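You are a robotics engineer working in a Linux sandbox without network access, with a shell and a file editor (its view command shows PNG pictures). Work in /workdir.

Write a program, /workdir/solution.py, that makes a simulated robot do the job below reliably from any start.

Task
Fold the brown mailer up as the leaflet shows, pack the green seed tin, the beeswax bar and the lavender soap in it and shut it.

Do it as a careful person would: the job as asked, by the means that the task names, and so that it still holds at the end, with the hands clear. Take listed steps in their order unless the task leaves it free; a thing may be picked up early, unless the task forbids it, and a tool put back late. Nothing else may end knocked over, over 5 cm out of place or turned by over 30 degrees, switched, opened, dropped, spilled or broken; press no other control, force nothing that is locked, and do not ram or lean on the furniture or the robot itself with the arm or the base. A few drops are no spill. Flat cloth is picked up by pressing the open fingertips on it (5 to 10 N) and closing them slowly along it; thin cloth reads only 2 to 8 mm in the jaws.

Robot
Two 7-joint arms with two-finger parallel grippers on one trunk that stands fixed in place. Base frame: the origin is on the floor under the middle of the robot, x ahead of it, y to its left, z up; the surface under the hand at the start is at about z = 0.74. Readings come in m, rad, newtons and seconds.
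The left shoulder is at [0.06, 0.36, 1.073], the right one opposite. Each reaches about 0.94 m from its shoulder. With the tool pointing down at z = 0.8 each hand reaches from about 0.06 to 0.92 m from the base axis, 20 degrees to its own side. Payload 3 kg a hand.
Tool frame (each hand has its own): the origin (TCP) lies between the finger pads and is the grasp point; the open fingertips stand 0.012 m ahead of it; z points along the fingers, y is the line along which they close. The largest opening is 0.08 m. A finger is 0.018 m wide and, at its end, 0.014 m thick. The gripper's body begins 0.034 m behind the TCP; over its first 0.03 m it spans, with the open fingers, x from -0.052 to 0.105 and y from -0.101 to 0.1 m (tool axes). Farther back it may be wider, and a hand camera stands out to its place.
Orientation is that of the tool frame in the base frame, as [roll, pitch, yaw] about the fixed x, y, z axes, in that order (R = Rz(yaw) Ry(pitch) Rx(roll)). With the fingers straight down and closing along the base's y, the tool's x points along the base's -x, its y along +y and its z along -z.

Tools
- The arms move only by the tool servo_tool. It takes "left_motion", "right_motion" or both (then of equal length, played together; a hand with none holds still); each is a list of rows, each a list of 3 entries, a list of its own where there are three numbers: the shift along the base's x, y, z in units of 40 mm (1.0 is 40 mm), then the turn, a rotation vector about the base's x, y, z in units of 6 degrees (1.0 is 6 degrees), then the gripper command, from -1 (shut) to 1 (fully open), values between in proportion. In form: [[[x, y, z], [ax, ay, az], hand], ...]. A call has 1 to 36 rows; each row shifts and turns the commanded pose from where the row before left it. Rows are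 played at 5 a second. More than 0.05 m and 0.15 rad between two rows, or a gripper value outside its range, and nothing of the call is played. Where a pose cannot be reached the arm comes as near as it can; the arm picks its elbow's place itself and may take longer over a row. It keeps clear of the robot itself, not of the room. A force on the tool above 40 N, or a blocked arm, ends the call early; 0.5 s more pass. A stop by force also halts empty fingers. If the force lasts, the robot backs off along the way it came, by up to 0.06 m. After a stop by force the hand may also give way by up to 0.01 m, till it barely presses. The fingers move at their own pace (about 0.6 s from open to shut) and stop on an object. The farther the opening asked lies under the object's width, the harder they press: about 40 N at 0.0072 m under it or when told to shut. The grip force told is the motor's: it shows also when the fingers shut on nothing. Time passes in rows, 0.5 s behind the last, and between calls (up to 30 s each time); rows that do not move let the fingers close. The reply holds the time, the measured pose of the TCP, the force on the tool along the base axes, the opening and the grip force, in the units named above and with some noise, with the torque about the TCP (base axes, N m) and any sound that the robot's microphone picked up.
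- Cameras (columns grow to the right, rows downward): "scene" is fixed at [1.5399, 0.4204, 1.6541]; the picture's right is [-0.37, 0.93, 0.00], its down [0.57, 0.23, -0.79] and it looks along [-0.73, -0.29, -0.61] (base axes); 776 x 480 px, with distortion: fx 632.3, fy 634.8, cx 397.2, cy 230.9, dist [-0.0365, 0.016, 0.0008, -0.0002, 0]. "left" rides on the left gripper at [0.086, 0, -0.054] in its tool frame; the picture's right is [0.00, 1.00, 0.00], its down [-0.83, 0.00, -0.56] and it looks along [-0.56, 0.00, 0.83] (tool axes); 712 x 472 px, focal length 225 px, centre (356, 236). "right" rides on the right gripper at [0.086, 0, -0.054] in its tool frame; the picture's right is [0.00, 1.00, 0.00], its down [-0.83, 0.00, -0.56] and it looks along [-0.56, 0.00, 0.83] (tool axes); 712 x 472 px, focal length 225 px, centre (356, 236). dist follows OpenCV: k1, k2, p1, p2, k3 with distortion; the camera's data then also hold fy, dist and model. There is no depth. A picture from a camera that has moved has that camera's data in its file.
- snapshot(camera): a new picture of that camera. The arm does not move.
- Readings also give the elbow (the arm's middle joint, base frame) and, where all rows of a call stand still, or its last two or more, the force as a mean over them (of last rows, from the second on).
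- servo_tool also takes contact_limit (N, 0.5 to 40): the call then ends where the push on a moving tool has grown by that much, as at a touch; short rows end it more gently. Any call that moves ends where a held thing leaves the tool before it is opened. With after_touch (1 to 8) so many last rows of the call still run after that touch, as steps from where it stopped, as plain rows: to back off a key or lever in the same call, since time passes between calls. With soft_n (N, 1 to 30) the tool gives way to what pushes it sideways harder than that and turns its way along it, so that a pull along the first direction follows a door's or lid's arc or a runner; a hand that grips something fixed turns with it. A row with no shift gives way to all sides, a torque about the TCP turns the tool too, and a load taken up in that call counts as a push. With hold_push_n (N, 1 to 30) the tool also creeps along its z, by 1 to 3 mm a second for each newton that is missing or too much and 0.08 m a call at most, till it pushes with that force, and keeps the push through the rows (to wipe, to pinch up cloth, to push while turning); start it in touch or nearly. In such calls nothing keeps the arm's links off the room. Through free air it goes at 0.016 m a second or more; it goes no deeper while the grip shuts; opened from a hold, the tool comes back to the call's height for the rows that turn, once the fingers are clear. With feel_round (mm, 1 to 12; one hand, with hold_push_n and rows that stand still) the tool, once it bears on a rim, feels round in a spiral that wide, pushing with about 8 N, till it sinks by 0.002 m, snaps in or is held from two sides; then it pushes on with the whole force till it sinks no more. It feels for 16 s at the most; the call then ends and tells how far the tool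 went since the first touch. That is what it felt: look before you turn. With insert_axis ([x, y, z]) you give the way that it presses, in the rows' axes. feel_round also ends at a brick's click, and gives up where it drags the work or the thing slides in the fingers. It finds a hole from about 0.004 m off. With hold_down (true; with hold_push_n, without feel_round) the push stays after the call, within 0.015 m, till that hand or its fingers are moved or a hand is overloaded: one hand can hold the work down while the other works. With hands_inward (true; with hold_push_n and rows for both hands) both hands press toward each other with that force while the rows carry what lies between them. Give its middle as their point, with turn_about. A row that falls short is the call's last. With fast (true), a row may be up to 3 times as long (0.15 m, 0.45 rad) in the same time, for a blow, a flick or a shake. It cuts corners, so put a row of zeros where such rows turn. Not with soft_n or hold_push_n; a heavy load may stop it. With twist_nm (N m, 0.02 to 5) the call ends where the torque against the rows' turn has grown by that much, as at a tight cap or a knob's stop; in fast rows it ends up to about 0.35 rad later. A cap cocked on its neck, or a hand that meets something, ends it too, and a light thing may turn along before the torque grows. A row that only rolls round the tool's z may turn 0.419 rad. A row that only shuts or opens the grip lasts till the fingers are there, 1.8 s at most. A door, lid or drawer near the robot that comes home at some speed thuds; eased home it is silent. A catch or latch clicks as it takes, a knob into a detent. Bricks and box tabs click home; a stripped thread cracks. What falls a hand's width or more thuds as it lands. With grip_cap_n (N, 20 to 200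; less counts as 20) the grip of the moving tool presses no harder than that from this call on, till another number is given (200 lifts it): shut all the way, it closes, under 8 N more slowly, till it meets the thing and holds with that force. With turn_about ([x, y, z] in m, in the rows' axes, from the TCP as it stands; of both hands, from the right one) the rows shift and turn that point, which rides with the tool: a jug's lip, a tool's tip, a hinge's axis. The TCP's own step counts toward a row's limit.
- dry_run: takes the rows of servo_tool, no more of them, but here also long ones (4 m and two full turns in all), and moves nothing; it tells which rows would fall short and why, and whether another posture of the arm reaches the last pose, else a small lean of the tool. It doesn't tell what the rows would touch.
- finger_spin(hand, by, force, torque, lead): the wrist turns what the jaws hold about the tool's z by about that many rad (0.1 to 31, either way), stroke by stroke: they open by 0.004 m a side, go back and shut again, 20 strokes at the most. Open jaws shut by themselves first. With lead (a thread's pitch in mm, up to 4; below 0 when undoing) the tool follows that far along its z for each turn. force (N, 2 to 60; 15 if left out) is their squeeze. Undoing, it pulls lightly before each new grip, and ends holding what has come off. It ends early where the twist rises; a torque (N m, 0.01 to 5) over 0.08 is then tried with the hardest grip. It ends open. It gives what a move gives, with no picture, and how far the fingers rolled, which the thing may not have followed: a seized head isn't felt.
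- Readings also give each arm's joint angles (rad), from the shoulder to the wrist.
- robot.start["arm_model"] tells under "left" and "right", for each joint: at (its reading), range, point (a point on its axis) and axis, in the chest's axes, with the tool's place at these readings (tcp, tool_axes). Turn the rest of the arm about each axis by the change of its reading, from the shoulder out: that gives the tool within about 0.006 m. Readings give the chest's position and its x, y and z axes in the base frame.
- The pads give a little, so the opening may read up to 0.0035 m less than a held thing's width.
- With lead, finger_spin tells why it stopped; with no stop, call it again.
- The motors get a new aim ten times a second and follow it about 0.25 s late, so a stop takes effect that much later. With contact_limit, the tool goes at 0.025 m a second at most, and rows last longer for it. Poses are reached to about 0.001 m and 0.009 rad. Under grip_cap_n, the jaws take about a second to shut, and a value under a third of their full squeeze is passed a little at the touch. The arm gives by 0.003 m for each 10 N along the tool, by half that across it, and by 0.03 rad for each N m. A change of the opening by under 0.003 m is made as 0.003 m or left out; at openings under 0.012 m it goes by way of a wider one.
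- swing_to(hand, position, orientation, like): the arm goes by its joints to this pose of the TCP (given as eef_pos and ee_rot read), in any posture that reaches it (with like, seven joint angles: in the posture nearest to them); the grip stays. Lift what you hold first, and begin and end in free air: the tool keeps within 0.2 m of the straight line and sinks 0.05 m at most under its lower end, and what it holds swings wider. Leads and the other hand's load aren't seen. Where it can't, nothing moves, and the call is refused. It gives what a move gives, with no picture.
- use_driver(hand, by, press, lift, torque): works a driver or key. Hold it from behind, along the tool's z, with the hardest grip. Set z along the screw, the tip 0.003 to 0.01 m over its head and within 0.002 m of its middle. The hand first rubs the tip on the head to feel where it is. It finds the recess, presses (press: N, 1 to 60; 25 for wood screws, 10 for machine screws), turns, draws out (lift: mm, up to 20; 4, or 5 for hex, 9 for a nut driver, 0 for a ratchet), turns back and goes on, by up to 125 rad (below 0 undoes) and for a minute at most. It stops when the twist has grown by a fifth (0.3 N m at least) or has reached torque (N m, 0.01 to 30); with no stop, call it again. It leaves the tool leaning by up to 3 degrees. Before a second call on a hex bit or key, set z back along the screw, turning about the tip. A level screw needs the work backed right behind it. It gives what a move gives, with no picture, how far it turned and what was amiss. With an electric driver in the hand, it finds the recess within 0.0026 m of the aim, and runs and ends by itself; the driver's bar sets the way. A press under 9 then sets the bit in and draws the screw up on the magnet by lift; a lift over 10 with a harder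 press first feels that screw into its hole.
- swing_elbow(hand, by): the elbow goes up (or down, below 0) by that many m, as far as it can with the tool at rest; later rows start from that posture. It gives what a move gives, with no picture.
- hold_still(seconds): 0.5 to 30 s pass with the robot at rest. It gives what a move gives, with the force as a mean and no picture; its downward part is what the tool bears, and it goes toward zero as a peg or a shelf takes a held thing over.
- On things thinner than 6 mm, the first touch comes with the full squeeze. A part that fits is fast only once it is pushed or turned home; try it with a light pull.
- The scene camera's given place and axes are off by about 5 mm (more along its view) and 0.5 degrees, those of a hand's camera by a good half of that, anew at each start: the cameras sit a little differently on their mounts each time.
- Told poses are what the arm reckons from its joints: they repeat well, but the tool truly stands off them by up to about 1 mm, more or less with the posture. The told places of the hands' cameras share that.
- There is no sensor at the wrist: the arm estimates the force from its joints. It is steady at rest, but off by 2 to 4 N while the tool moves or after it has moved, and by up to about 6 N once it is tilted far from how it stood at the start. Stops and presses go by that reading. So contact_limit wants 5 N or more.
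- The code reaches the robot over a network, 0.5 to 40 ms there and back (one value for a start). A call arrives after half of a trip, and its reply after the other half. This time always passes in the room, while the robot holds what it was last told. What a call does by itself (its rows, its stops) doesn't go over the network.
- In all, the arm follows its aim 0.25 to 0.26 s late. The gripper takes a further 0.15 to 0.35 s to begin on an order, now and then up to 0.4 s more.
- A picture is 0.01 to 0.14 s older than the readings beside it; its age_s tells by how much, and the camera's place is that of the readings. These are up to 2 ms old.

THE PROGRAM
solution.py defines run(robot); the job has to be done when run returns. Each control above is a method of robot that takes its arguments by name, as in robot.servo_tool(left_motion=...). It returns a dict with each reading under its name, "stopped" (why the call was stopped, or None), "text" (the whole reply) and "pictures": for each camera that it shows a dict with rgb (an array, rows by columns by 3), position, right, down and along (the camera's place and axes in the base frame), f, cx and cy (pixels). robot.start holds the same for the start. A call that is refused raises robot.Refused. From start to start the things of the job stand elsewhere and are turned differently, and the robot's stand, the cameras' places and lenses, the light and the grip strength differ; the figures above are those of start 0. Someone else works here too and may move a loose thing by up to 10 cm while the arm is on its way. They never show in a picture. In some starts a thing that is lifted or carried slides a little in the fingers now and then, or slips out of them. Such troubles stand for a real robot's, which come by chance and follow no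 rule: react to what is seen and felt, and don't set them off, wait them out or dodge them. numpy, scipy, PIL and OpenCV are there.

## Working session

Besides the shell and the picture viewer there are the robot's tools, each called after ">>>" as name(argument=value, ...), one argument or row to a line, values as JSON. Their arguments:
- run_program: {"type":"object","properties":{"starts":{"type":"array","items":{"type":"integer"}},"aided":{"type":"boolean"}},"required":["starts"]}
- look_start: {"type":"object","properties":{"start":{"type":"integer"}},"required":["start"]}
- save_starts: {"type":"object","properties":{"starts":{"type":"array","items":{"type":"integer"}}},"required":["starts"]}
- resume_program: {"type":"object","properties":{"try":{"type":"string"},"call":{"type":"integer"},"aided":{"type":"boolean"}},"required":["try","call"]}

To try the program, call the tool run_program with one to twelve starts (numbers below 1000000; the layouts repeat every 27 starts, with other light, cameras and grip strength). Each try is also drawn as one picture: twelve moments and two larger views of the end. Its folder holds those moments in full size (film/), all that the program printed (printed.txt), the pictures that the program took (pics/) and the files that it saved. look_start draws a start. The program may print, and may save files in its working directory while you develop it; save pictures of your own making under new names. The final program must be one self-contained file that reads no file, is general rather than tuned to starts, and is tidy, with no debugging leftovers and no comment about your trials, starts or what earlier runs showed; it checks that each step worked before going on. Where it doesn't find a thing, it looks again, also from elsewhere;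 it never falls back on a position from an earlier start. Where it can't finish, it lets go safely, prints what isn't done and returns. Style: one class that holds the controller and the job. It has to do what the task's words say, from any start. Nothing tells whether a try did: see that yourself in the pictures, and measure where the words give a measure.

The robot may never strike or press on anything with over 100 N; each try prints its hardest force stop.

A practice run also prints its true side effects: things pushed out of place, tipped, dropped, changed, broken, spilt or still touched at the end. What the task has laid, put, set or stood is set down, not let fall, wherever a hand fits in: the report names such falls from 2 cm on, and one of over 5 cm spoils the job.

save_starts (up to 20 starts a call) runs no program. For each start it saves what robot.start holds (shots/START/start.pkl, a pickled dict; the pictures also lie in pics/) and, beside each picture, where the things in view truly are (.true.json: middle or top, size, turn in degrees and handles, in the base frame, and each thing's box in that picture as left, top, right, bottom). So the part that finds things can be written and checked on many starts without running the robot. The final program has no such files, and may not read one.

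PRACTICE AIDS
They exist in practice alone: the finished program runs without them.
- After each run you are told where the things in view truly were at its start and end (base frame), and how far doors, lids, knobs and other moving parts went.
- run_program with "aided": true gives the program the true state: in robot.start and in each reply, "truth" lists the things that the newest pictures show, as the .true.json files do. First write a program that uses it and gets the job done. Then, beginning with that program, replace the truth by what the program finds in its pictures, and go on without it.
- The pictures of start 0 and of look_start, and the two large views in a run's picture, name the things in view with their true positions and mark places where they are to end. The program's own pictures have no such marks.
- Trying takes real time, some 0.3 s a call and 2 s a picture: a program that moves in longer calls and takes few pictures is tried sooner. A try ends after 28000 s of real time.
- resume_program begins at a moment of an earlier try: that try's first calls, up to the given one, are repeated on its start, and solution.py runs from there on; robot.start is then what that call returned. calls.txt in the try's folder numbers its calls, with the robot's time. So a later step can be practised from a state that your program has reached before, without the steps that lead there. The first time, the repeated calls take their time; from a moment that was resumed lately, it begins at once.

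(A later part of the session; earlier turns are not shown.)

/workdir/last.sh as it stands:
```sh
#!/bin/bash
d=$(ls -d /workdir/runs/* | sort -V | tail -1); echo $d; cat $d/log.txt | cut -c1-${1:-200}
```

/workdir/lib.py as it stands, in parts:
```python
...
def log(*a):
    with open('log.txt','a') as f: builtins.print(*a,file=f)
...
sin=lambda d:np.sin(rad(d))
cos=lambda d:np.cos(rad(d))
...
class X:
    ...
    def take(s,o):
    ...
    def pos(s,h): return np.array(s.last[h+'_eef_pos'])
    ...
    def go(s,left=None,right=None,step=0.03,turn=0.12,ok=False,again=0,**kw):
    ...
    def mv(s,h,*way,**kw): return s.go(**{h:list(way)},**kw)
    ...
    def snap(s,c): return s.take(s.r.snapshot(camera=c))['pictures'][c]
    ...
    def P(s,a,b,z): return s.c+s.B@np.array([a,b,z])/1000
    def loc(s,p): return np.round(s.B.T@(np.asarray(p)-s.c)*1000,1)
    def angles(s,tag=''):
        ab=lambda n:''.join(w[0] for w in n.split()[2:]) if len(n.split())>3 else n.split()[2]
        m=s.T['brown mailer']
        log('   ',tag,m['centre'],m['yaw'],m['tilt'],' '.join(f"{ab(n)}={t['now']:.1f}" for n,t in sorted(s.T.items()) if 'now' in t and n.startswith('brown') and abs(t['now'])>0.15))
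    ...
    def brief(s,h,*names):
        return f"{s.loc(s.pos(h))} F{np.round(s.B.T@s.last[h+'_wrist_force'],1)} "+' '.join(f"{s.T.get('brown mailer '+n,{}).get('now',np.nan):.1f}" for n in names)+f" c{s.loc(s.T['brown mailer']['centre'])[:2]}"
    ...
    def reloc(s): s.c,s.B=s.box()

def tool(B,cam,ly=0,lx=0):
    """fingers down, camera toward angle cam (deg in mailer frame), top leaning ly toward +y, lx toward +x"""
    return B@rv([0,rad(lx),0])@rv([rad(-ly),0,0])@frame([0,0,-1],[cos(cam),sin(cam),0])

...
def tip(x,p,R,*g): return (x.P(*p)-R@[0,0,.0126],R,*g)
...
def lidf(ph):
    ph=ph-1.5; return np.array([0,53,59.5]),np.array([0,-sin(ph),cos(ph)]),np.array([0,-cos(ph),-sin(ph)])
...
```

```bash
cd /workdir && ./last.sh 260
```

```text
/workdir/runs/060_start14
home [-1.847, 0.756, 1.948, 2.442, -0.764, 1.168, -0.202] [ 0.1696 -0.2614 -0.1668  2.4949 -0.0547  0.9054 -0.7434] [0.168, -0.262, -0.162, 2.496, -0.058, 0.902, -0.738] None 623.4 [ 0.     -0.0004 -0.0004] clock: 623.4
left_eef_pos: [0.5, 0.3596, 1.0196]
left_ee_rot: [3.138, -0.002, 2.356]
left_wrist_force: [2.0, 2.0, -0.5]
left_torque: [-0.16, 0.36, -0.16]
left_finger_gap: 0.0
left_grip_force: 19.6
lef
home [2.042, 0.531, -1.573, 2.272, 0.654, 0.983, 0.07] [ 0.3128  0.0105  0.2211  2.3098 -0.0034  0.8216 -1.0348] [0.487, 0.012, 0.045, 2.307, 0.0, 0.824, -1.042] None 633.9 [ 0.0001 -0.0004 -0.0002] clock: 633.9
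left_eef_pos: [0.5001, 0.3596, 1.0195]
left_ee_rot: [3.138, -0.002, 2.358]
left_wrist_force: [1.4, 1.6, -0.5]
left_torque: [-0.12, 0.16, -0.12]
left_finger_gap: 0.0
left_grip_force: 19.6

    grip [0.6, 0.064, 0.744] -88.0 3 bw=89.4 fw=89.3 lbe=89.4 liw=86.4 llw=93.4 low=89.5 lwt=92.9 lid=-16.2 rbe=89.4 rfe=89.4 riw=85.6 rlw=99.8 row=89.5 rwt=93.7 tf=52.9
    turned [0.539, -0.029, 0.745] 0.0 3 bw=89.4 fw=89.3 lbe=89.4 liw=86.4 llw=93.4 low=89.5 lwt=92.9 lid=-16.2 rbe=89.4 rfe=89.4 riw=85.6 rlw=99.8 row=89.5 rwt=93.7 tf=52.9
    free [0.539, -0.031, 0.741] 1.0 0 bw=89.4 fw=89.4 lbe=89.4 liw=86.4 llw=93.4 low=89.5 lwt=92.9 lid=-15.7 rbe=89.4 rfe=89.4 riw=85.6 rlw=99.7 row=89.5 rwt=93.7 tf=52.9
  30 [0.309, -0.018, 0.749]
  30 [0.281, 0.014, 0.749]
  0 [0.281, 0.014, 0.749]
picked 30 lavender soap 0.0393 19.8 [-0.3, 0.2, -1.3] [0.26, 0.014, 0.949] 0
put [-1.4 -0.1 30.5] F[-2.1 -0.5  1.8] -15.9 c[0. 0.]
CLOSE 37
(-16.7, 52.9, 30, 0) [ -1.1  74.  189.3] F[0.2 2.  2.1] -15.9 55.5 89.4 89.4 93.4 99.7 c[0. 0.]
(-9, 62, 29, 0) [ -0.7  53.7 188.8] F[0.4 2.4 1.5] -8.7 56.8 90.1 89.4 93.4 99.7 c[ 1. -2.]
(4, 70, 28, 0) [ -1.2  24.2 182.6] F[-1.   2.6  2.3] 1.1 65.5 91.1 89.4 93.4 99.7 c[-0.1 -6. ]
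(20, 76, 26, 5) [ -1.5  -6.  167.6] F[-3.5  0.8  4.4] 16.5 74.7 91.2 89.4 93.4 99.7 c[-0.1 -6. ]
(35, 80, 24, 20) [ -0.9 -30.2 149.4] F[ 0.4 -2.1  5.1] 31.3 79.2 91.3 89.4 93.4 99.7 c[ 0.9 -4. ]
(45, 82, 23, 35) [ -0.5 -42.6 131.4] F[-0.7  0.1  2.1] 43.0 79.2 91.3 89.4 93.4 99.7 c[0. 1.]
(50, 84, 23, 42) [ -1.1 -48.3 122.3] F[-0.  -1.6  1.8] 48.2 78.6 91.3 89.4 93.3 99.7 c[0.1 3. ]
back [ 0.3 66.1 57.4] F[ 0.1  3.8 -1.4] 48.8 76.9 91.3 89.4 93.3 99.7 c[0.1 4. ]
(52, 100, 23, 45) [  0.  -49.  113.4] F[-0.7 -4.5  4.8] 52.0 84.0 91.1 89.4 93.3 99.7 c[1.1 5. ] [-0.  67.2 57.5] F[ 0.2  6.1 -0.1]  c[1.1 5. ]
(52, 115, 23, 45) [  0.8 -47.2 109.2] F[-0.7 -7.7  5.6] 53.8 99.5 90.8 89.4 93.3 99.7 c[2.1 5. ] [ 0.2 68.  57.2] F[-0.2  7.3  0.3]  c[2.1 5. ]
(60, 115, 23, 45) [ -1.  -48.5  94.1] F[-0.6 -2.3  1.6] 42.1 113.4 90.9 89.4 93.3 99.7 c[1.1 4. ] [-0.  66.2 57.8] F[ 1.2  2.6 -0.7]  c[1.1 4. ]
(66, 112, 23, 45) [ -1.3 -51.4  83.6] F[-1.6  0.3  0.4] 38.8 62.0 90.9 89.4 93.3 99.7 c[1. 1.] [-0.1 65.1 58.3] F[0.7 3.1 1.4]  c[1. 1.]
(70, 110, 23, 45) [ -1.1 -53.7  76.8] F[-1.5  0.8  0.1] 38.6 61.9 91.0 89.4 93.3 99.7 c[1. 1.] [-0.1 65.3 58. ] F[0.9 3.2 1.4]  c[1. 1.]
eased [ -0.7 -65.6  76.9] F[-0.4  1.4 -1.2] 38.5 61.9 91.0 89.4 93.3 99.6 c[1. 1.]
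off [  -1.1 -103.5   96.8] F[-0.4  0.4 -1.2] 37.5 61.9 91.0 89.5 93.3 99.6 c[ 1. -0.]
    free [0.54, -0.032, 0.741] 1.0 0 bw=91.0 fw=89.5 lbe=89.5 lfe=89.4 liw=86.4 llw=93.3 low=89.5 lwt=92.9 lid=29.0 rbe=89.5 rfe=89.4 riw=85.6 rlw=99.6 row=89.5 rwt=93.7 tf=61.8
PRESS 59
85 [ -1.3 -31.5  97.4] F[-0.3  1.7  1.6] 32.0 72.6 89.9 89.5 93.3 99.6 c[ 1.5 29. ]
75 [ -1.2 -33.3  88.3] F[-0.9  0.4  1.5] 35.9 75.1 89.9 89.5 93.3 99.6 c[ 2.5 31. ]
68 [ -1.2 -35.1  81.6] F[-1.6 -0.6  2.7] 41.4 71.4 89.9 89.5 93.3 99.6 c[ 2.6 37. ]
64 [ -1.8 -34.5  77.6] F[-2.2 -0.3  1.4] 44.2 71.1 89.9 89.5 93.3 99.6 c[ 1.7 42. ]
61 [ -1.5 -34.5  74.8] F[-1.2 -0.2  2.1] 46.1 69.8 89.9 89.5 93.3 99.6 c[ 2.8 45. ]
58 [ -1.2 -35.1  71.6] F[-2.1 -0.8  2.4] 48.1 69.8 89.9 89.5 93.3 99.6 c[ 2.8 47. ]
55 [ -1.  -35.1  68.2] F[-3.  -0.4  2.9] 50.1 69.6 89.9 89.5 93.3 99.6 c[ 2.9 50. ]
    free [0.541, 0.019, 0.741] 0.0 0 bw=90.6 fw=89.5 lbe=89.4 lfe=89.4 liw=86.4 llw=93.3 low=89.5 lwt=92.8 lid=28.9 rbe=89.5 rfe=89.4 riw=85.6 rlw=99.6 row=89.5 rwt=93.7 tf=62.0
    later [0.541, 0.019, 0.741] 0.0 0 bw=90.6 fw=89.5 lbe=89.4 lfe=89.4 liw=86.4 llw=93.3 low=89.5 lwt=92.8 lid=28.9 rbe=89.5 rfe=89.4 riw=85.6 rlw=99.6 row=89.5 rwt=93.7 tf=62.0
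```

```bash
cd /workdir
cat > solution.py <<'E'
import sys,os
sys.path.insert(0,'/workdir')
from lib import *
def onflap(x,ph,ta,d,lean,off=0,dy=0):
    H,u,f=lidf(ph); om=ph-1.5+ta; R=tool(x.B,-90,-lean); L=x.B.T@R; n=np.array([0,cos(om),sin(om)])
    c=H+u*99.6+d*np.array([0,-sin(om),cos(om)])+(1.5+off)*n+[0,dy,0]
    return (x.P(*c)-R@[-.009*np.tanh(8*n@L[:,0]),0,.012],R)
@guarded
def run(robot):
    x=X(robot); x.snap('scene'); x.reloc(); x.g['right']=x.g['left']=-1; B=x.B
    w,h='right','left'; N=('lid','tuck flap','back wall')
    ph,ta=-16.7,52.9; F=lambda *a,**k:onflap(x,*a,**k)
    a=F(ph,ta,30,0,15)
    x.go(right=[(a[0]+[0,0,.04],a[1]),a],left=[tip(x,(0,300,230),tool(B,90))]); x.snap('scene')
    for a in((ph,ta,34,0),(-9,62,34,0),(4,70,34,0),(20,76,34,0),(35,78,34,0),(45,78,34,10),(50,78,32,15)):
        x.mv(w,F(*a),step=.008); log(a,x.brief(w,*N))
    R=tool(B,90,2); S=lambda z,y=64.5:tip(x,(0,y,z),R)
    x.mv(h,S(130,100),S(90,78),step=.02); x.mv(h,S(44,78),S(44),step=.006); log('back',x.brief(h,*N)); x.snap('scene')
    for z in(38,34):
        x.mv(h,S(z),step=.004); log('back',z,x.brief(h,*N))
    dy=0
    for a,z in(((52,95,30,25),34),((52,110,30,30),34),((52,118,30,30),34),((52,118,30,30),34),((57,117,28,30),29.5),((62,115,26,30),25),((66,113,25,30),21.5),((69,111,24,30),19)):
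        x.go(right=[F(*a,dy=dy)],left=[S(z)],step=.004)
        dy=(x.loc(x.pos(h))-x.loc(x.cmd[h][0]))[1]+(x.loc(x.cmd[w][0])-x.loc(x.pos(w)))[1]
        log(a,round(dy,1),x.brief(w,*N),x.brief(h))
    x.snap('scene')
    p,R2=x.cmd[w]; x.mv(w,(p+B@[0,-.018,0],R2),step=.004); log('eased',x.brief(w,*N)); x.mv(w,(p+B@[0,-.04,.04],R2),step=.01); log('off',x.brief(w,*N))
    for z in(15,11):
        x.mv(h,S(z),step=.004); log('back',z,x.brief(h,*N))
    log('PRESS',x.n); R2=tool(B,-90,-25)
    x.mv(w,tip(x,(0,-36,110),R2)); x.mv(w,tip(x,(0,-36,85),R2),step=.008)
    for z in(75,69,65,62,59,56):
        x.mv(w,tip(x,(0,-37,z+4),R2),step=.003); log(z,x.brief(w,*N))
    x.mv(h,S(11,72),S(100,80),S(230,300),step=.02)
    x.take(robot.hold_still(seconds=8)); x.mv(w,tip(x,(0,-37,75),R2),step=.003); x.mv(w,tip(x,(-100,-60,200),R2)); x.snap('scene'); x.angles('free'); x.take(robot.hold_still(seconds=20)); x.snap('scene'); x.angles('later')
E
```

```text
(no output)
```

>>> resume_program(
  try="060_start14",
  call=390,
  aided=true,
)

```text
start 14: the program ran to its end; ended at 751 s after 43 calls; force stops 0; side effects: none; picture: runs/061_start14/film.png
truly, at the start (base frame, m): brown mailer middle [0.621, -0.043, 0.742], turned 172.0 degrees; green seed tin middle [0.871, 0.072, 0.748], turned 52.0 degrees; brown mailer inside top [0.621, -0.047, 0.743], turned 172.0 degrees; beeswax bar middle [0.893, -0.077, 0.748], turned 81.0 degrees; lavender soap middle [0.347, -0.061, 0.749], turned -107.0 degrees; mailer leaflet middle [0.632, -0.403, 0.873], turned 174.0 degrees; brown mailer front wall middle [0.633, 0.037, 0.742], turned to 0.0 degrees (shut 90.0, open 0.0); brown mailer right front ear middle [0.522, 0.052, 0.742], turned to -0.0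 degrees (shut 90.0, open 0.0); brown mailer tuck flap middle [0.587, -0.275, 0.742], turned to -0.0 degrees (shut 90.0, open 0.0); brown mailer right lid wing middle [0.496, -0.186, 0.742], turned to 0.0 degrees (shut 90.0, open 0.0); brown mailer left front ear middle [0.744, 0.019, 0.742], turned to -0.0 degrees (shut 90.0, open 0.0); brown mailer lid middle [0.598, -0.201, 0.742], turned to 0.0 degrees (shut 90.0, open 0.0); brown mailer right back ear middle [0.499, -0.105, 0.741], turned to 0.0 degrees (shut 90.0, open 0.0); brown mailer back wall middle [0.61, -0.123, 0.741], turned to 0.0 degrees (shut 90.0, open 0.0); brown mailer left lid wing middle [0.7, -0.216, 0.742], turned to 0.0 degrees (shut 90.0, open 0.0); brown mailer right outer wall middle [0.5, -0.025, 0.742], turned to -0.0 degrees (shut 90.0, open 0.0)
truly, at the end (base frame, m): brown mailer middle [0.539, -0.029, 0.741], turned 0.0 degrees; green seed tin middle [0.879, 0.083, 0.748], turned 35.0 degrees; brown mailer inside top [0.539, -0.025, 0.743], turned 0.0 degrees; beeswax bar middle [0.893, -0.077, 0.748], turned 81.0 degrees; brown mailer left wall top middle [0.449, -0.03, 0.799], turned to 92.8 degrees (shut 90.0, open 0.0); brown mailer left front ear middle [0.45, -0.059, 0.769], turned to 89.4 degrees (shut 90.0, open 0.0); brown mailer left lid wing middle [0.459, -0.029, 0.776], turned to 93.3 degrees (shut 90.0, open 0.0); brown mailer left outer wall middle [0.446, -0.03, 0.771], turned to 89.5 degrees (shut 90.0, open 0.0); brown mailer left inner wall middle [0.453, -0.03, 0.771], turned to 86.4 degrees (shut 90.0, open 0.0); brown mailer lid middle [0.539, -0.029, 0.797], turned to 91.5 degrees (shut 90.0, open 0.0); brown mailer left back ear middle [0.449, -0.001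, 0.769], turned to 89.5 degrees (shut 90.0, open 0.0); brown mailer front wall middle [0.54, -0.081, 0.77], turned to 89.3 degrees (shut 90.0, open 0.0); brown mailer tuck flap middle [0.54, -0.078, 0.769], turned to 88.0 degrees (shut 90.0, open 0.0); brown mailer back wall middle [0.539, 0.022, 0.771], turned to 91.2 degrees (shut 90.0, open 0.0); brown mailer right wall top middle [0.63, -0.028, 0.799], turned to 93.7 degrees (shut 90.0, open 0.0); brown mailer right lid wing middle [0.618, -0.027, 0.776], turned to 99.6 degrees (shut 90.0, open 0.0)
truly, parts that move: brown mailer front wall turns from 90 (shut) to 0 (open) degrees: 0 at the start, 0 to 89.4 on the way, 89.3 at the end; brown mailer right front ear turns from 90 (shut) to 0 (open) degrees: -0 at the start, -0 to 89.4 on the way, 89.4 at the end; brown mailer tuck flap turns from 90 (shut) to 0 (open) degrees: -0 at the start, -0 to 116.3 on the way, 88 at the end; brown mailer right lid wing turns from 90 (shut) to 0 (open) degrees: 0 at the start, 0 to 99.8 on the way, 99.6 at the end; brown mailer left front ear turns from 90 (shut) to 0 (open) degrees: -0 at the start, -0 to 89.4 on the way, 89.4 at the end; brown mailer lid turns from 90 (shut) to 0 (open) degrees: 0 at the start, -16.7 to 91.5 on the way, 91.5 at the end; brown mailer right back ear turns from 90 (shut) to 0 (open) degrees: 0 at the start, 0 to 89.5 on the way, 89.5 at the end; brown mailer back wall turns from 90 (shut) to 0 (open) degrees: 0 at the start, 0 to 91.3 on the way, 91.2 at the end
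```

```bash
cd /workdir && ./last.sh 260
```

```text
/workdir/runs/061_start14
(-16.7, 52.9, 34, 0) [  0.   74.9 194.3] F[-0.5  1.6  2.7] -15.9 55.5 89.4 c[0. 0.]
(-9, 62, 34, 0) [  0.3  54.4 191.4] F[0.6 1.7 2.2] -9.8 57.5 89.9 c[-0. -1.]
(4, 70, 34, 0) [ -0.4  25.7 182.8] F[-1.2  2.3  3.1] 0.6 69.0 90.9 c[-0. -2.]
(20, 76, 34, 0) [ -0.2 -17.7 164.8] F[-2.5  1.3  3.7] 20.9 68.6 91.3 c[-0.1 -7. ]
(35, 78, 34, 0) [ -0.4 -43.3 143.4] F[ 0.1 -1.4  4.3] 38.8 73.1 91.3 c[-0.1 -7. ]
(45, 78, 34, 10) [  0.2 -56.7 125.4] F[-0.5  0.8  2.5] 50.4 68.7 91.3 c[-0.1 -4. ]
(50, 78, 32, 15) [ -0.2 -60.2 116.8] F[ 0.5 -1.   3.1] 54.8 67.9 91.3 c[-1. -2.]
back [-0.3 65.7 57.2] F[ 0.4  3.3 -1.3] 55.0 66.1 91.3 c[-1. -1.]
back 38 [-0.1 65.5 51.3] F[0.2 0.4 0.5] 55.0 66.0 91.3 c[-1. -1.]
back 34 [-0.1 65.4 48.1] F[0.1 0.9 0.8] 55.0 65.9 91.3 c[-1. -1.]
(52, 95, 30, 25) 3.2 [  0.5 -56.7 106.7] F[-0.2 -4.5  3.3] 57.9 79.5 91.2 c[0.1 4. ] [ 0.1 66.7 48. ] F[-1.4  6.4  1.5]  c[0.1 4. ]
(52, 110, 30, 30) 3.3 [  0.5 -47.2 100.8] F[ 0.2 -4.4  1.3] 48.3 110.9 90.6 c[0.1 4. ] [ 0.3 66.9 48.2] F[-1.1  5.7  1.1]  c[0.1 4. ]
(52, 118, 30, 30) 4.3 [  0.  -44.   99.5] F[ 0.3 -6.1  1.6] 47.9 116.3 90.5 c[0.1 4. ] [ 0.4 67.  48.4] F[-1.3  6.3  1. ]  c[0.1 4. ]
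(52, 118, 30, 30) 5.3 [  0.7 -43.5  99.4] F[ 0.1 -8.3  1.6] 48.5 116.3 90.5 c[0.1 4. ] [ 0.3 67.5 48.5] F[-0.2  5.9 -0.1]  c[0.1 4. ]
(57, 117, 28, 30) 5.2 [  0.2 -45.5  94.1] F[ 0.1 -6.5  2.6] 51.2 116.3 90.4 c[0.1 4. ] [ 0.9 67.3 45. ] F[-1.7  6.6  6.1]  c[0.1 4. ]
(62, 115, 26, 30) 4.3 [  0.3 -47.8  88.7] F[ 0.9 -4.7  1.4] 54.6 116.3 90.4 c[0.1 4. ] [ 1.2 67.2 40.8] F[0.6 8.6 4.1]  c[0.1 4. ]
(66, 113, 25, 30) 3.2 [ -0.3 -50.7  83.1] F[ 0.2 -1.7  0.3] 57.2 115.0 90.8 c[0.1 4. ] [ 1.3 66.4 37.8] F[0.8 7.3 3.4]  c[0.1 4. ]
(69, 111, 24, 30) 2.8 [  0.1 -53.1  78.7] F[-1.3 -2.7 -0.1] 60.6 112.4 90.8 c[0.1 4. ] [ 0.6 66.3 34.6] F[1.3 5.4 3.8]  c[0.1 4. ]
eased [ -0.3 -70.   79.3] F[ 0.9  0.3 -0.1] 60.8 104.7 90.9 c[0. 2.]
off [  0.1 -91.9 119. ] F[ 0.7 -0.4  0.1] 60.9 104.6 91.0 c[0. 2.]
back 15 [ 0.4 65.  32.2] F[0.9 1.5 5.2] 62.3 104.5 91.0 c[0. 2.]
back 11 [ 0.4 65.  27.5] F[-0.9 -0.3  4.6] 68.3 103.4 91.0 c[0. 2.]
PRESS 28
75 [  0.1 -43.5  90.4] F[ 1.1 -2.8  4.3] 80.3 97.5 90.5 c[0.1 3. ]
69 [  0.5 -43.5  84.8] F[ 0.4 -2.   4.2] 84.2 94.7 90.4 c[0.1 3. ]
65 [  0.4 -43.8  79.9] F[-0.2 -2.9  2.6] 86.9 92.4 90.4 c[0.1 3. ]
62 [  0.4 -42.2  76.5] F[ 0.1 -0.9  2.3] 88.9 90.6 90.5 c[0. 2.]
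59 [  0.3 -42.3  73.6] F[-0.  -0.5  3.9] 90.4 89.1 90.6 c[0. 2.]
56 [  0.5 -42.4  71. ] F[-0.6 -1.6  4.8] 91.5 88.0 91.1 c[0. 2.]
    free [0.539, -0.029, 0.741] 0.0 0 bw=91.2 fw=89.3 lbe=89.5 liw=86.4 llw=93.3 low=89.5 lwt=92.8 lid=91.5 rbe=89.5 rfe=89.4 riw=85.6 rlw=99.6 row=89.5 rwt=93.7 tf=88.0
    later [0.539, -0.029, 0.741] 0.0 0 bw=91.2 fw=89.3 lbe=89.5 liw=86.4 llw=93.3 low=89.5 lwt=92.8 lid=91.5 rbe=89.5 rfe=89.4 riw=85.6 rlw=99.6 row=89.5 rwt=93.7 tf=88.0
```

```bash
cd /workdir && cp solution.py exp_close2.py
python - <<'E'
import cv2,numpy as np,json,glob
ims=[cv2.resize(cv2.imread(f'shots/{s}/pics/000_scene.png'),(388,240),interpolation=cv2.INTER_AREA) for s in range(27)]
for s,i in enumerate(ims): cv2.putText(i,str(s),(4,20),0,.7,(0,255,255),2)
ims+=[ims[0]*0]
cv2.imwrite('pics/m.png',np.vstack([np.hstack(ims[i:i+4]) for i in range(0,28,4)]))
print({tuple(t['foot_top_z']) for f in glob.glob('shots/*/pics/000_scene.true.json') for t in json.load(open(f))['things'] if t['name']=='brown mailer'})
print({(t['name'],tuple(t['size'])) for f in glob.glob('shots/*/pics/000_scene.true.json') for t in json.load(open(f))['things'] if t['name'] in('brown mailer','green seed tin','beeswax bar','lavender soap','mailer leaflet')})
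E
cat rect.py; cat shots/14/pics/000_left.json
```

```text
{(0.74, 0.743)}
{('green seed tin', (0.061, 0.043, 0.017)), ('brown mailer', (0.186, 0.103, 0.003)), ('beeswax bar', (0.066, 0.034, 0.017)), ('lavender soap', (0.062, 0.04, 0.018)), ('mailer leaflet', (0.42, 0.193, 0.265))}
import json,glob,sys,numpy as np,cv2
d=sorted(glob.glob('runs/*'))[-1]
c,B=map(np.array,json.load(open(d+'/box.json')))
fs=sorted(glob.glob(d+'/pics/0*_left.png'))[1:]
def rect(f,x0,x1,y0,y1,s=6):
    J=json.load(open(f[:-3]+'json')); im=cv2.imread(f)
    X,Y=np.meshgrid(np.arange(x0,x1,1/s),np.arange(y1,y0,-1/s))
    P=np.stack([X,Y,0*X+3],-1)/1000@B.T+c-J['position']
    z=P@J['along'];u=J['f']*(P@J['right'])/z+J['cx'];v=J['f']*(P@J['down'])/z+J['cy']
    o=cv2.remap(im,(u-.5).astype('f4'),(v-.5).astype('f4'),cv2.INTER_CUBIC)
    for a in range(int(np.ceil(x0/10))*10,x1,10):
        cv2.line(o,((a-x0)*s,0),((a-x0)*s,8),(255,255,255)); cv2.putText(o,str(a),((a-x0)*s-10,20),0,.35,(255,255,255))
        for b in range(int(np.ceil(y0/10))*10,y1,10): cv2.circle(o,((a-x0)*s,(y1-b)*s),1,(255,0,0),-1)
    for b in range(int(np.ceil(y0/10))*10,y1,10): cv2.putText(o,str(b),(0,(y1-b)*s+4),0,.35,(255,255,255))
    return o
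a=rect(fs[0],60,230,-120,20); b=rect(fs[2],60,150,40,180)
cv2.imwrite('pics/l.png',np.hstack([a,b]))
{"position": [0.5592, 0.2584, 1.0332], "right": [-0.0007, 1.0, -0.0001], "down": [0.8274, 0.0006, 0.5616], "along": [0.5616, 0.0003, -0.8274], "f": 225.2, "cx": 356.0, "cy": 236.0, "age_s": 0.114}
```

View /workdir/pics/m.png

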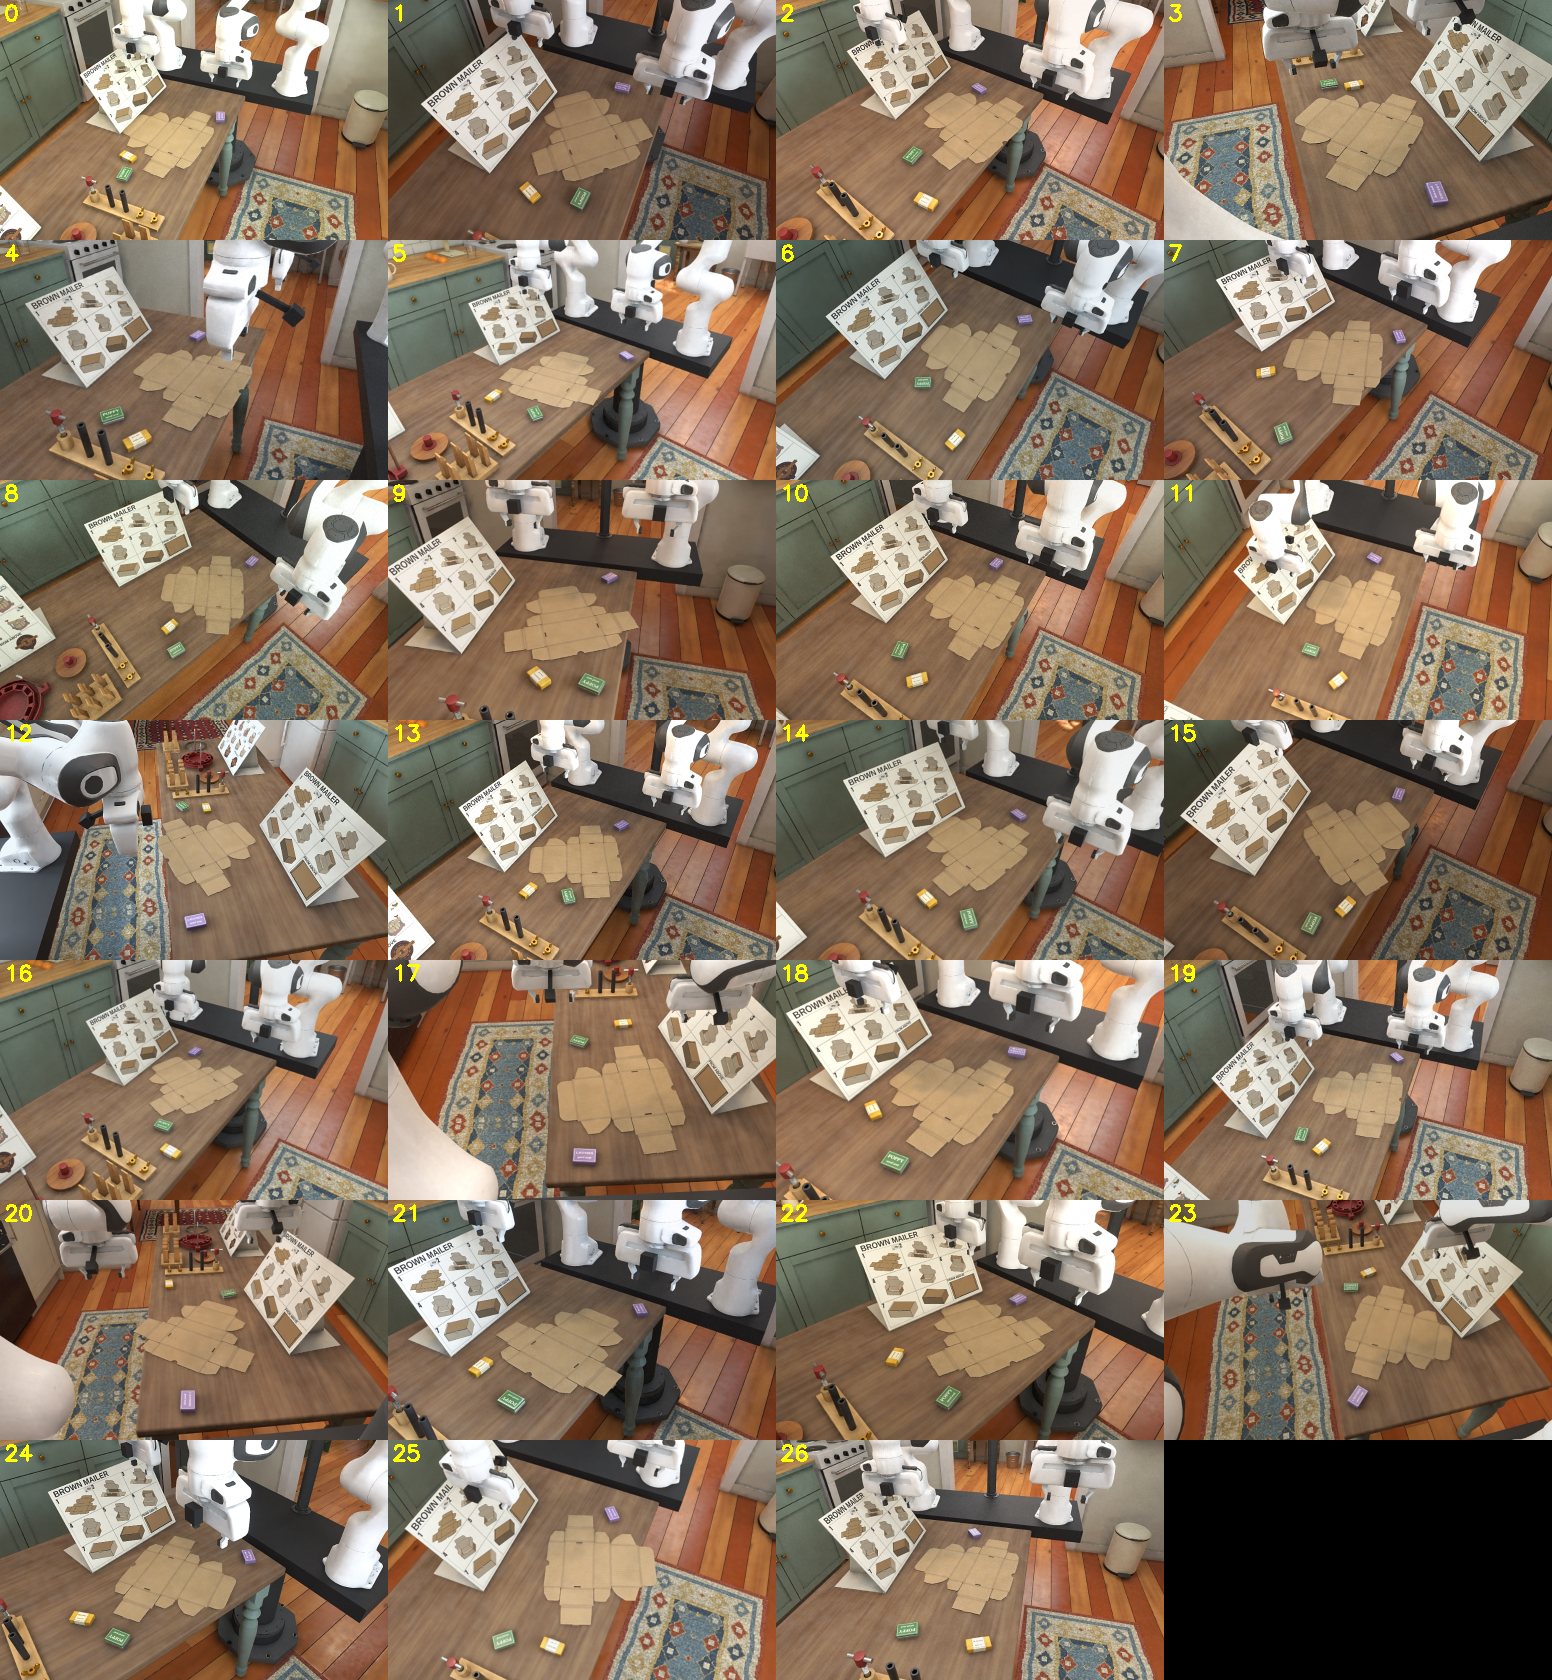

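```bash
cd /workdir && cat > t.py <<'E'
import json,glob,numpy as np,arm
from scipy.spatial.transform import Rotation as Rot
np.set_printoptions(precision=2,suppress=True,linewidth=200)
def jac(h,r):
    F=arm.fk(h,r); return np.array([np.r_[np.cross(T[:3,2],F[7][:3,3]-T[:3,3]),.2*T[:3,2]]*s for T,s in zip(F,arm.SG[h])]).T
D=[]
for f in sorted(glob.glob('runs/0[3-6]*/joints.txt')):
    L=[json.loads(l) for l in open(f)]
    for a,b in zip(L,L[1:]):
        for h,k in(('left',0),('right',3)):
            r0,r1=np.array(a[k+2]),np.array(b[k+2]); d=r1-r0
            if np.abs(d).max()<.35:
                m=(r0+r1)/2; n=np.linalg.svd(jac(h,m))[2][-1]; n*=np.sign(n[0]-n[2])
                D.append((h=='left',n@d,np.linalg.norm(d),*n,*m,*d))
D=np.array(D); print(len(D))
still=D[D[:,2]<.02]; mv=D[D[:,2]>.05]
print('still',len(still),np.abs(still[:,1]).mean(),'moving',len(mv),np.percentile(np.abs(mv[:,1]/mv[:,2]),[50,75,90,97]))
n,m,d=mv[:,3:10],mv[:,10:17],mv[:,17:]
# weighted min-norm: n.W.d = 0
A=n*d/mv[:,2:3]; w=np.linalg.svd(A)[2][-1]; print('weights',w/w[0],np.percentile(np.abs(A@w/np.abs(w).mean()),[50,75,90,97]))
for hh in(0,1):
    k=mv[:,0]==hh; X=np.c_[n*m,n][k]; c=np.linalg.lstsq(X,mv[k,1],rcond=None)[0]; print(c,np.std(mv[k,1]),np.std(mv[k,1]-X@c))
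i=np.argsort(-np.abs(mv[:,1]))[:14]
for j in i: print(int(mv[j,0]),mv[j,1:3],m[j])
E
python t.py
```

```text
1648
still 1088 0.0004795379959649108 moving 463 [0.01 0.03 0.07 0.29]
weights [ 1.    1.34  2.49 26.64  2.13 -1.28  1.24] [0.03 0.07 0.12 0.18]
[ 0.02 -0.18 -0.09 -0.26  0.18  0.04 -0.03 -0.08  0.1  -0.02  1.66  0.02  0.02 -0.  ] 0.034240676671659566 0.023183122486985223
[ 0.03 -0.02 -0.09 -0.67 -0.15  0.21  0.   -0.03  0.09 -0.    0.64 -0.06 -0.09 -0.1 ] 0.01684360016079798 0.013882613716599808
0 [0.27 0.43] [ 0.13  0.85  0.67  1.92  1.02 -0.57 -1.14]
0 [0.24 0.47] [-0.13  0.87  0.86  2.03  0.9  -0.48 -1.35]
0 [0.2  0.48] [ 1.14  0.72 -0.27  2.17  1.09 -0.49 -0.21]
0 [0.19 0.47] [ 1.13  0.72 -0.27  2.17  1.09 -0.49 -0.21]
1 [0.16 0.2 ] [-0.32  1.56  1.2   1.04 -1.24  0.6  -3.33]
0 [0.13 0.27] [ 0.34  0.83  0.49  1.82  1.19 -0.57 -1.08]
1 [0.12 0.35] [-0.05  0.59  0.44  2.3   0.49  0.05 -0.16]
1 [0.11 0.35] [-0.08  0.59  0.46  2.32  0.5   0.04 -0.17]
0 [0.11 0.19] [ 0.45  0.85  0.38  1.73  1.33 -0.56 -1.11]
0 [0.05 0.05] [-0.35  0.95  0.81  2.    0.37  0.26 -1.77]
0 [-0.05  0.1 ] [-0.13  0.84  0.52  1.87  0.13  0.42 -0.21]
0 [-0.05  0.34] [-0.15  0.39  0.65  2.23 -0.28  0.57 -0.9 ]
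0 [-0.04  0.31] [-0.58  0.41  0.64  2.37  0.42  0.45 -0.78]
1 [0.04 0.16] [ 0.53  0.48  0.05  2.14  0.05  0.49 -1.02]
```

```bash
cd /workdir; for r in 025 035 036; do echo "== $r"; tail -n +4 runs/${r}_start14/solution.py; done; cat runs/035_start14/log.txt runs/036_start14/log.txt | cut -c1-150
```

```text
== 025
@guarded
def run(robot):
    x=X(robot); P=x.P; B=x.B; fw=lambda:x.T['brown mailer front wall']['now']
    H=tool(B,90,22,0)
    x.go(right=[([0.55,-0.12,1.05],x.rot('right'),-1)],left=[([0.55,0.25,0.98],x.rot('left'),-1)])
    x.go(right=[(P(-25,18,200),tool(B,90)),(P(-25,18,80),H),(P(-25,18,24),H)])
    x.go(right=[x.cmd['right']]*4,hold_push_n=25,hold_down=True); x.st('right','hold'); x.reloc(); B=x.B
    def way(th,r,lean,cam=-90,w=10,side=1):
        R=tool(B,cam,-lean); ed=R@[0,0,.0126]+B@[0,cos(lean),sin(lean)]*w/1000*side
        return (P(30,-51.5-r*cos(th)-1.5*side*sin(th),1.5+r*sin(th)-1.5*side*cos(th))-ed,R)
    p,R=way(0.3,66,-1,0,12)
    x.go(left=[(p+[0,0,.08],R),(p,R)],step=.015)
    x.go(left=[way(0.3,53.5,-1,0,12)]*2,step=.002); log('push',x.brief('left','front wall'))
    for th in(4,8,15,22,28):
        x.go(left=[way(th,53.5,-1,0,12)],step=.003); log(th,x.brief('left','front wall'))
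    x.take(robot.hold_still(seconds=3))
    x.go(left=[way(20,57,-1,0,12),way(10,70,-1,0,12)],step=.005); log('set',fw())
    p,R=way(0.3,68,3); x.go(left=[(p+[0,.03,.03],R),(p+[0,0,.001],R)])
    for th,r,l in((0.8,53.5,3),(8,53.5,5),(16,53.5,8),(25,52,14),(35,48,20),(55,45,22),(75,45,24),(90,45,24),(105,45,24),(115,45,24),(125,45,24),(135,45,24),(142,45,24),(150,45,24)):
        x.go(left=[way(th,r,l)],step=.004); log(th,x.brief('left','front wall','left front ear','right front ear'))
    x.take(robot.hold_still(seconds=12)); x.snap('scene'); x.snap('left'); x.angles('held')
    x.go(left=[way(t,45,24) for t in(130,110,90,75,60)],step=.01); x.angles('released')
    x.take(robot.hold_still(seconds=5)); x.angles('later')
    x.go(left=[way(60,90,24)]); x.snap('left')
    r0=fw()
    x.go(left=[way(r0+15,70,20,side=-1)])
    for d in(10,20,30,40):
        x.go(left=[way(r0+12,54,20,side=-1),way(r0-d,54,20,side=-1)],step=.005); log('rev',d,x.brief('left','front wall'))
        x.go(left=[way(r0+12,54,20,side=-1)],step=.008); log('   rest',fw())
    x.go(left=[way(90,90,24)])
== 035
@guarded
def run(robot):
    x=X(robot); P=x.P; x.snap('scene'); x.reloc(); B=x.B; x.angles()
    x.g['left']=x.g['right']=-1
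    L=tool(B,90,22)
    x.go(left=[tip(x,(0,150,130),tool(B,90)),tip(x,(-65,84,80),L)])
    hold(x,'left',(-65,84),L,n=18,up=10); B=x.B
    def base(ph,lean):
        return tip(x,(60,51.5-103*cos(ph)+32.5*sin(lean),1.5+103*sin(ph)+32.5*cos(lean)),tool(B,0,lean))
    p,R=base(0,-4)
    x.go(right=[(p+[0,-.05,.2],R,0),(p+[0,0,.06],R),(p,R)]); x.grip('right',-1); x.st('right')
    N=('back wall','lid','front wall')
    for ph,l in((10,0),(20,4),(35,8),(50,12),(65,16),(80,20),(90,22),(96,24)):
        x.go(right=[base(ph,l)],step=.008); log(ph,x.brief('right',*N),x.T['brown mailer']['tilt'],x.brief('left'))
    x.take(robot.hold_still(seconds=10)); x.snap('scene')
    x.go(right=[base(ph,l) for ph,l in((80,20),(65,16),(50,12))],step=.008); x.angles('50')
    x.go(left=[tip(x,(-65,120,70),L),tip(x,(-65,300,90),L)])
    x.go(right=[base(ph,l) for ph,l in((35,8),(20,4),(0,-4))],step=.008); x.angles('down')
    x.grip('right',-.3); x.go(right=[(p+[0,0,.07],R)]); x.snap('scene'); x.angles('free')
== 036
@guarded
def run(robot):
    x=X(robot); P=x.P; x.c=np.array([.5825,-.0105,.74]); B=x.B=np.eye(3)
    x.g['left']=x.g['right']=-1
    L=tool(B,90,22)
    def base(ph,lean):
        return tip(x,(60,51.5-103*cos(ph)+32.5*sin(lean),1.5+103*sin(ph)+32.5*cos(lean)),tool(B,0,lean))
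    p,R=base(0,-4)
    x.off('left',(0,.012,.03))
    x.go(left=[tip(x,(-65,130,70),L),tip(x,(-65,300,90),L)])
    x.go(right=[base(ph,l) for ph,l in((35,8),(20,4),(0,-4))],step=.008); x.angles('down')
    x.grip('right',-.3); x.go(right=[(p+[0,0,.07],R)]); x.snap('scene'); x.angles('free'); x.reloc(); B=x.B
    V=tool(B,-90)
    x.go(right=[(*tip(x,(-10,-15,100),V),-1),tip(x,(-10,-15,11),V)])
    hold(x,'right',(-10,-22),V,up=0,n=8)
    x.take(robot.servo_tool(right_motion=[[[0,0,0],(B@[22/6/8,0,0]).tolist(),-1]]*8+[[[0,0,0],[0,0,0],-1]]*3,hold_push_n=19,hold_down=True,turn_about=(B@[0,-.004,-.009]).tolist())); x.sync('right')
    x.st('right'); x.reloc(); B=x.B; x.angles('held')
    N=('back wall','lid','tuck flap','front wall')
    W=tool(B,90,42)
    v=lambda th,r,W=W:wall(x,1,th,r,W,0,8,42)
    x.go(left=[v(6,280),v(10,150),v(15,110)])
    for th,r in((25,75),(40,55),(55,47),(70,47),(80,47),(90,47),(105,47),(120,47),(130,47),(138,47),(144,47),(150,47)):
        x.go(left=[v(th,r)],step=.006); log(th,r,x.brief('left',*N),x.T['brown mailer']['tilt'])
    x.take(robot.hold_still(seconds=12)); x.snap('scene'); x.angles('held')
    x.go(left=[v(t,47) for t in(130,110,90,70)]+[v(40,60),v(20,120),v(12,220)],step=.01); x.angles('released')
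    x.snap('scene')
     [0.582, -0.011, 0.744] 0.0 1 fw=86.0 lfe=-10.9 liw=2.4 low=4.0 lwt=2.9 rbe=0.2 rfe=-10.9
5 hold l [-65.4  86.5  16.8] cmd [-65.   88.7  22.7] F [-3.1  6.4 17. ] gap 0.0 t 94.2
7  r [ 59.6 -55.8  47.1] cmd [ 60.  -54.6  46.5] F [-0.5 -0.9  2.1] gap 0.0029 t 100.8
10 [ 59.8 -51.1  65. ] F[ 0.4 -1.3 -1.3] 9.9 0.5 80.6 c[0. 0.] 10 [-66.1  87.1  16.8] F[-2.6  5.6 16.9]  c[0. 0.]
20 [ 59.4 -43.6  81.4] F[ 0.  -4.1 -2.9] 17.1 1.6 76.4 c[0. 2.] 19 [-66.2  87.1  17.3] F[-3.2  5.9 18. ]  c[0. 2.]
35 [ 59.9 -28.1 105.2] F[ 2.3 -2.6 -0.8] 32.1 1.6 65.6 c[0. 8.] 34 [-66.   87.1  17.3] F[-5.1  6.1 17.6]  c[0. 8.]
50 [ 60.1  -6.7 124.9] F[ 0.7 -2.8 -0.7] 48.2 1.0 53.9 c[ 1. 18.] 49 [-65.9  87.1  17.1] F[-4.8  5.  16.3]  c[ 1. 18.]
65 [ 59.8  18.5 138. ] F[ 1.1 -3.3  1.4] 63.0 0.8 43.9 c[ 1. 28.] 63 [-65.9  87.1  17. ] F[-5.1  6.3 17.8]  c[ 1. 28.]
80 [ 59.6  47.8 145.6] F[ 2.7 -2.7 -1.4] 78.6 0.8 32.5 c[ 1. 42.] 79 [-65.9  87.   16.9] F[-3.   6.2 15.4]  c[ 1. 42.]
90 [ 59.8  66.8 146.5] F[ 0.9 -3.2  0.4] 88.4 0.8 24.8 c[ 1. 50.] 89 [-65.9  86.9  17. ] F[-3.5  6.3 16.3]  c[ 1. 50.]
96 [ 60.5  78.1 145.7] F[ 1.6 -5.8  2.4] 91.9 0.8 24.0 c[ 2. 55.] 92 [-65.5  87.3  16.9] F[-1.9  7.5 15.1]  c[ 2. 55.]
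    50 [0.583, 0.006, 0.782] 0.0 51 bw=50.3 fw=52.2 lbe=0.5 lfe=-10.9 liw=1.4 llw=0.4 low=0.4 lwt=1.3 lid=0.7 rbe=0.3 rfe=-10.9 row=0.4 tf=0.3
  short 19 left [ -1.7     -4.72   -11.8825] []
ABORT
    down [0.583, -0.01, 0.742] 0.0 0 bw=45.8 fw=85.7 lbe=0.5 lfe=-10.9 liw=1.4 llw=0.4 low=0.4 lwt=1.3 lid=0.6 rbe=0.3 rfe=-10.9 rlw=0.6 row=0.4 tf=0.
    free [0.583, -0.008, 0.75] 0.0 10 bw=45.0 fw=62.0 lbe=0.5 lfe=-10.9 liw=1.4 llw=0.4 low=0.4 lwt=1.3 lid=0.3 rbe=0.3 rfe=-10.9 rlw=0.6 row=0.6 tf=0
9 hold r [-11.  -22.7  14.7] cmd [-10.  -22.   23.6] F [-3.3 -1.6  8. ] gap 0.0 t 138.8
10  r [-11.2 -25.8  16.7] cmd [-11.2 -25.8  16.7] F [-4.6 -3.3 18.3] gap 0.0 t 141.5
    held [0.585, -0.007, 0.741] 0.0 0 bw=44.4 fw=61.8 lbe=0.7 lfe=-10.9 liw=1.4 llw=0.4 low=3.1 lwt=6.2 lid=0.2 rbe=0.3 rfe=-10.6 rlw=0.6 row=0.8 tf=0
25 75 [  0.1 135.1  37.1] F[0.  2.6 0.6] 55.0 0.2 0.3 61.8 c[0. 0.] 0
40 55 [  0.  109.8  41. ] F[1.3 1.8 1.6] 65.7 1.1 0.3 61.8 c[0. 0.] 0
55 47 [-0.2 94.5 44. ] F[1.5 2.7 1.5] 72.8 1.7 0.3 61.8 c[0. 0.] 0
70 47 [ 0.4 83.4 50.2] F[-0.5  2.9  0.7] 78.5 2.5 0.3 61.8 c[0. 0.] 0
80 47 [-0.1 76.1 52.1] F[1.2 3.1 1.3] 81.8 2.9 0.3 61.8 c[0. 0.] 0
90 47 [ 0.4 68.8 54. ] F[ 0.3  4.6 -0.6] 89.3 1.2 0.3 61.8 c[0. 0.] 0
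105 47 [ 0.2 56.5 52. ] F[0.6 6.6 2.1] 103.8 1.2 0.3 61.8 c[0. 0.] 0
120 47 [ 0.7 44.9 48.9] F[0.3 6.6 3.1] 117.6 0.6 0.3 61.8 c[0. 0.] 0
130 47 [ 0.7 40.1 46.2] F[ 0.9 10.5  9.7] 123.9 -10.5 0.3 61.8 c[0. 0.] 0
138 47 [ 1.1 36.4 44. ] F[-3.7 12.  14.9] 127.7 -19.2 0.3 61.8 c[ 0. -1.] 0
144 47 [ 1.  32.9 41.3] F[-4.4 11.4 16. ] 132.5 -31.3 0.3 61.8 c[ 0. -1.] 0
150 47 [ 1.  30.1 38.6] F[-4.9 11.9 18.8] 137.1 -41.7 0.3 61.8 c[ 0. -1.] 0
    held [0.585, -0.008, 0.741] 0.0 0 bw=137.8 fw=61.8 lbe=-6.2 lfe=-10.9 liw=1.4 llw=0.4 low=4.3 lwt=6.2 lid=-43.3 rbe=-6.2 rfe=-10.6 rlw=0.6 tf=0.3
    released [0.585, -0.008, 0.741] 0.0 0 bw=78.7 fw=61.8 lbe=-1.2 lfe=-10.9 liw=1.4 llw=0.4 low=2.7 lwt=6.6 lid=-20.8 rbe=-1.0 rfe=-10.6 rlw=0.6 tf=0
```

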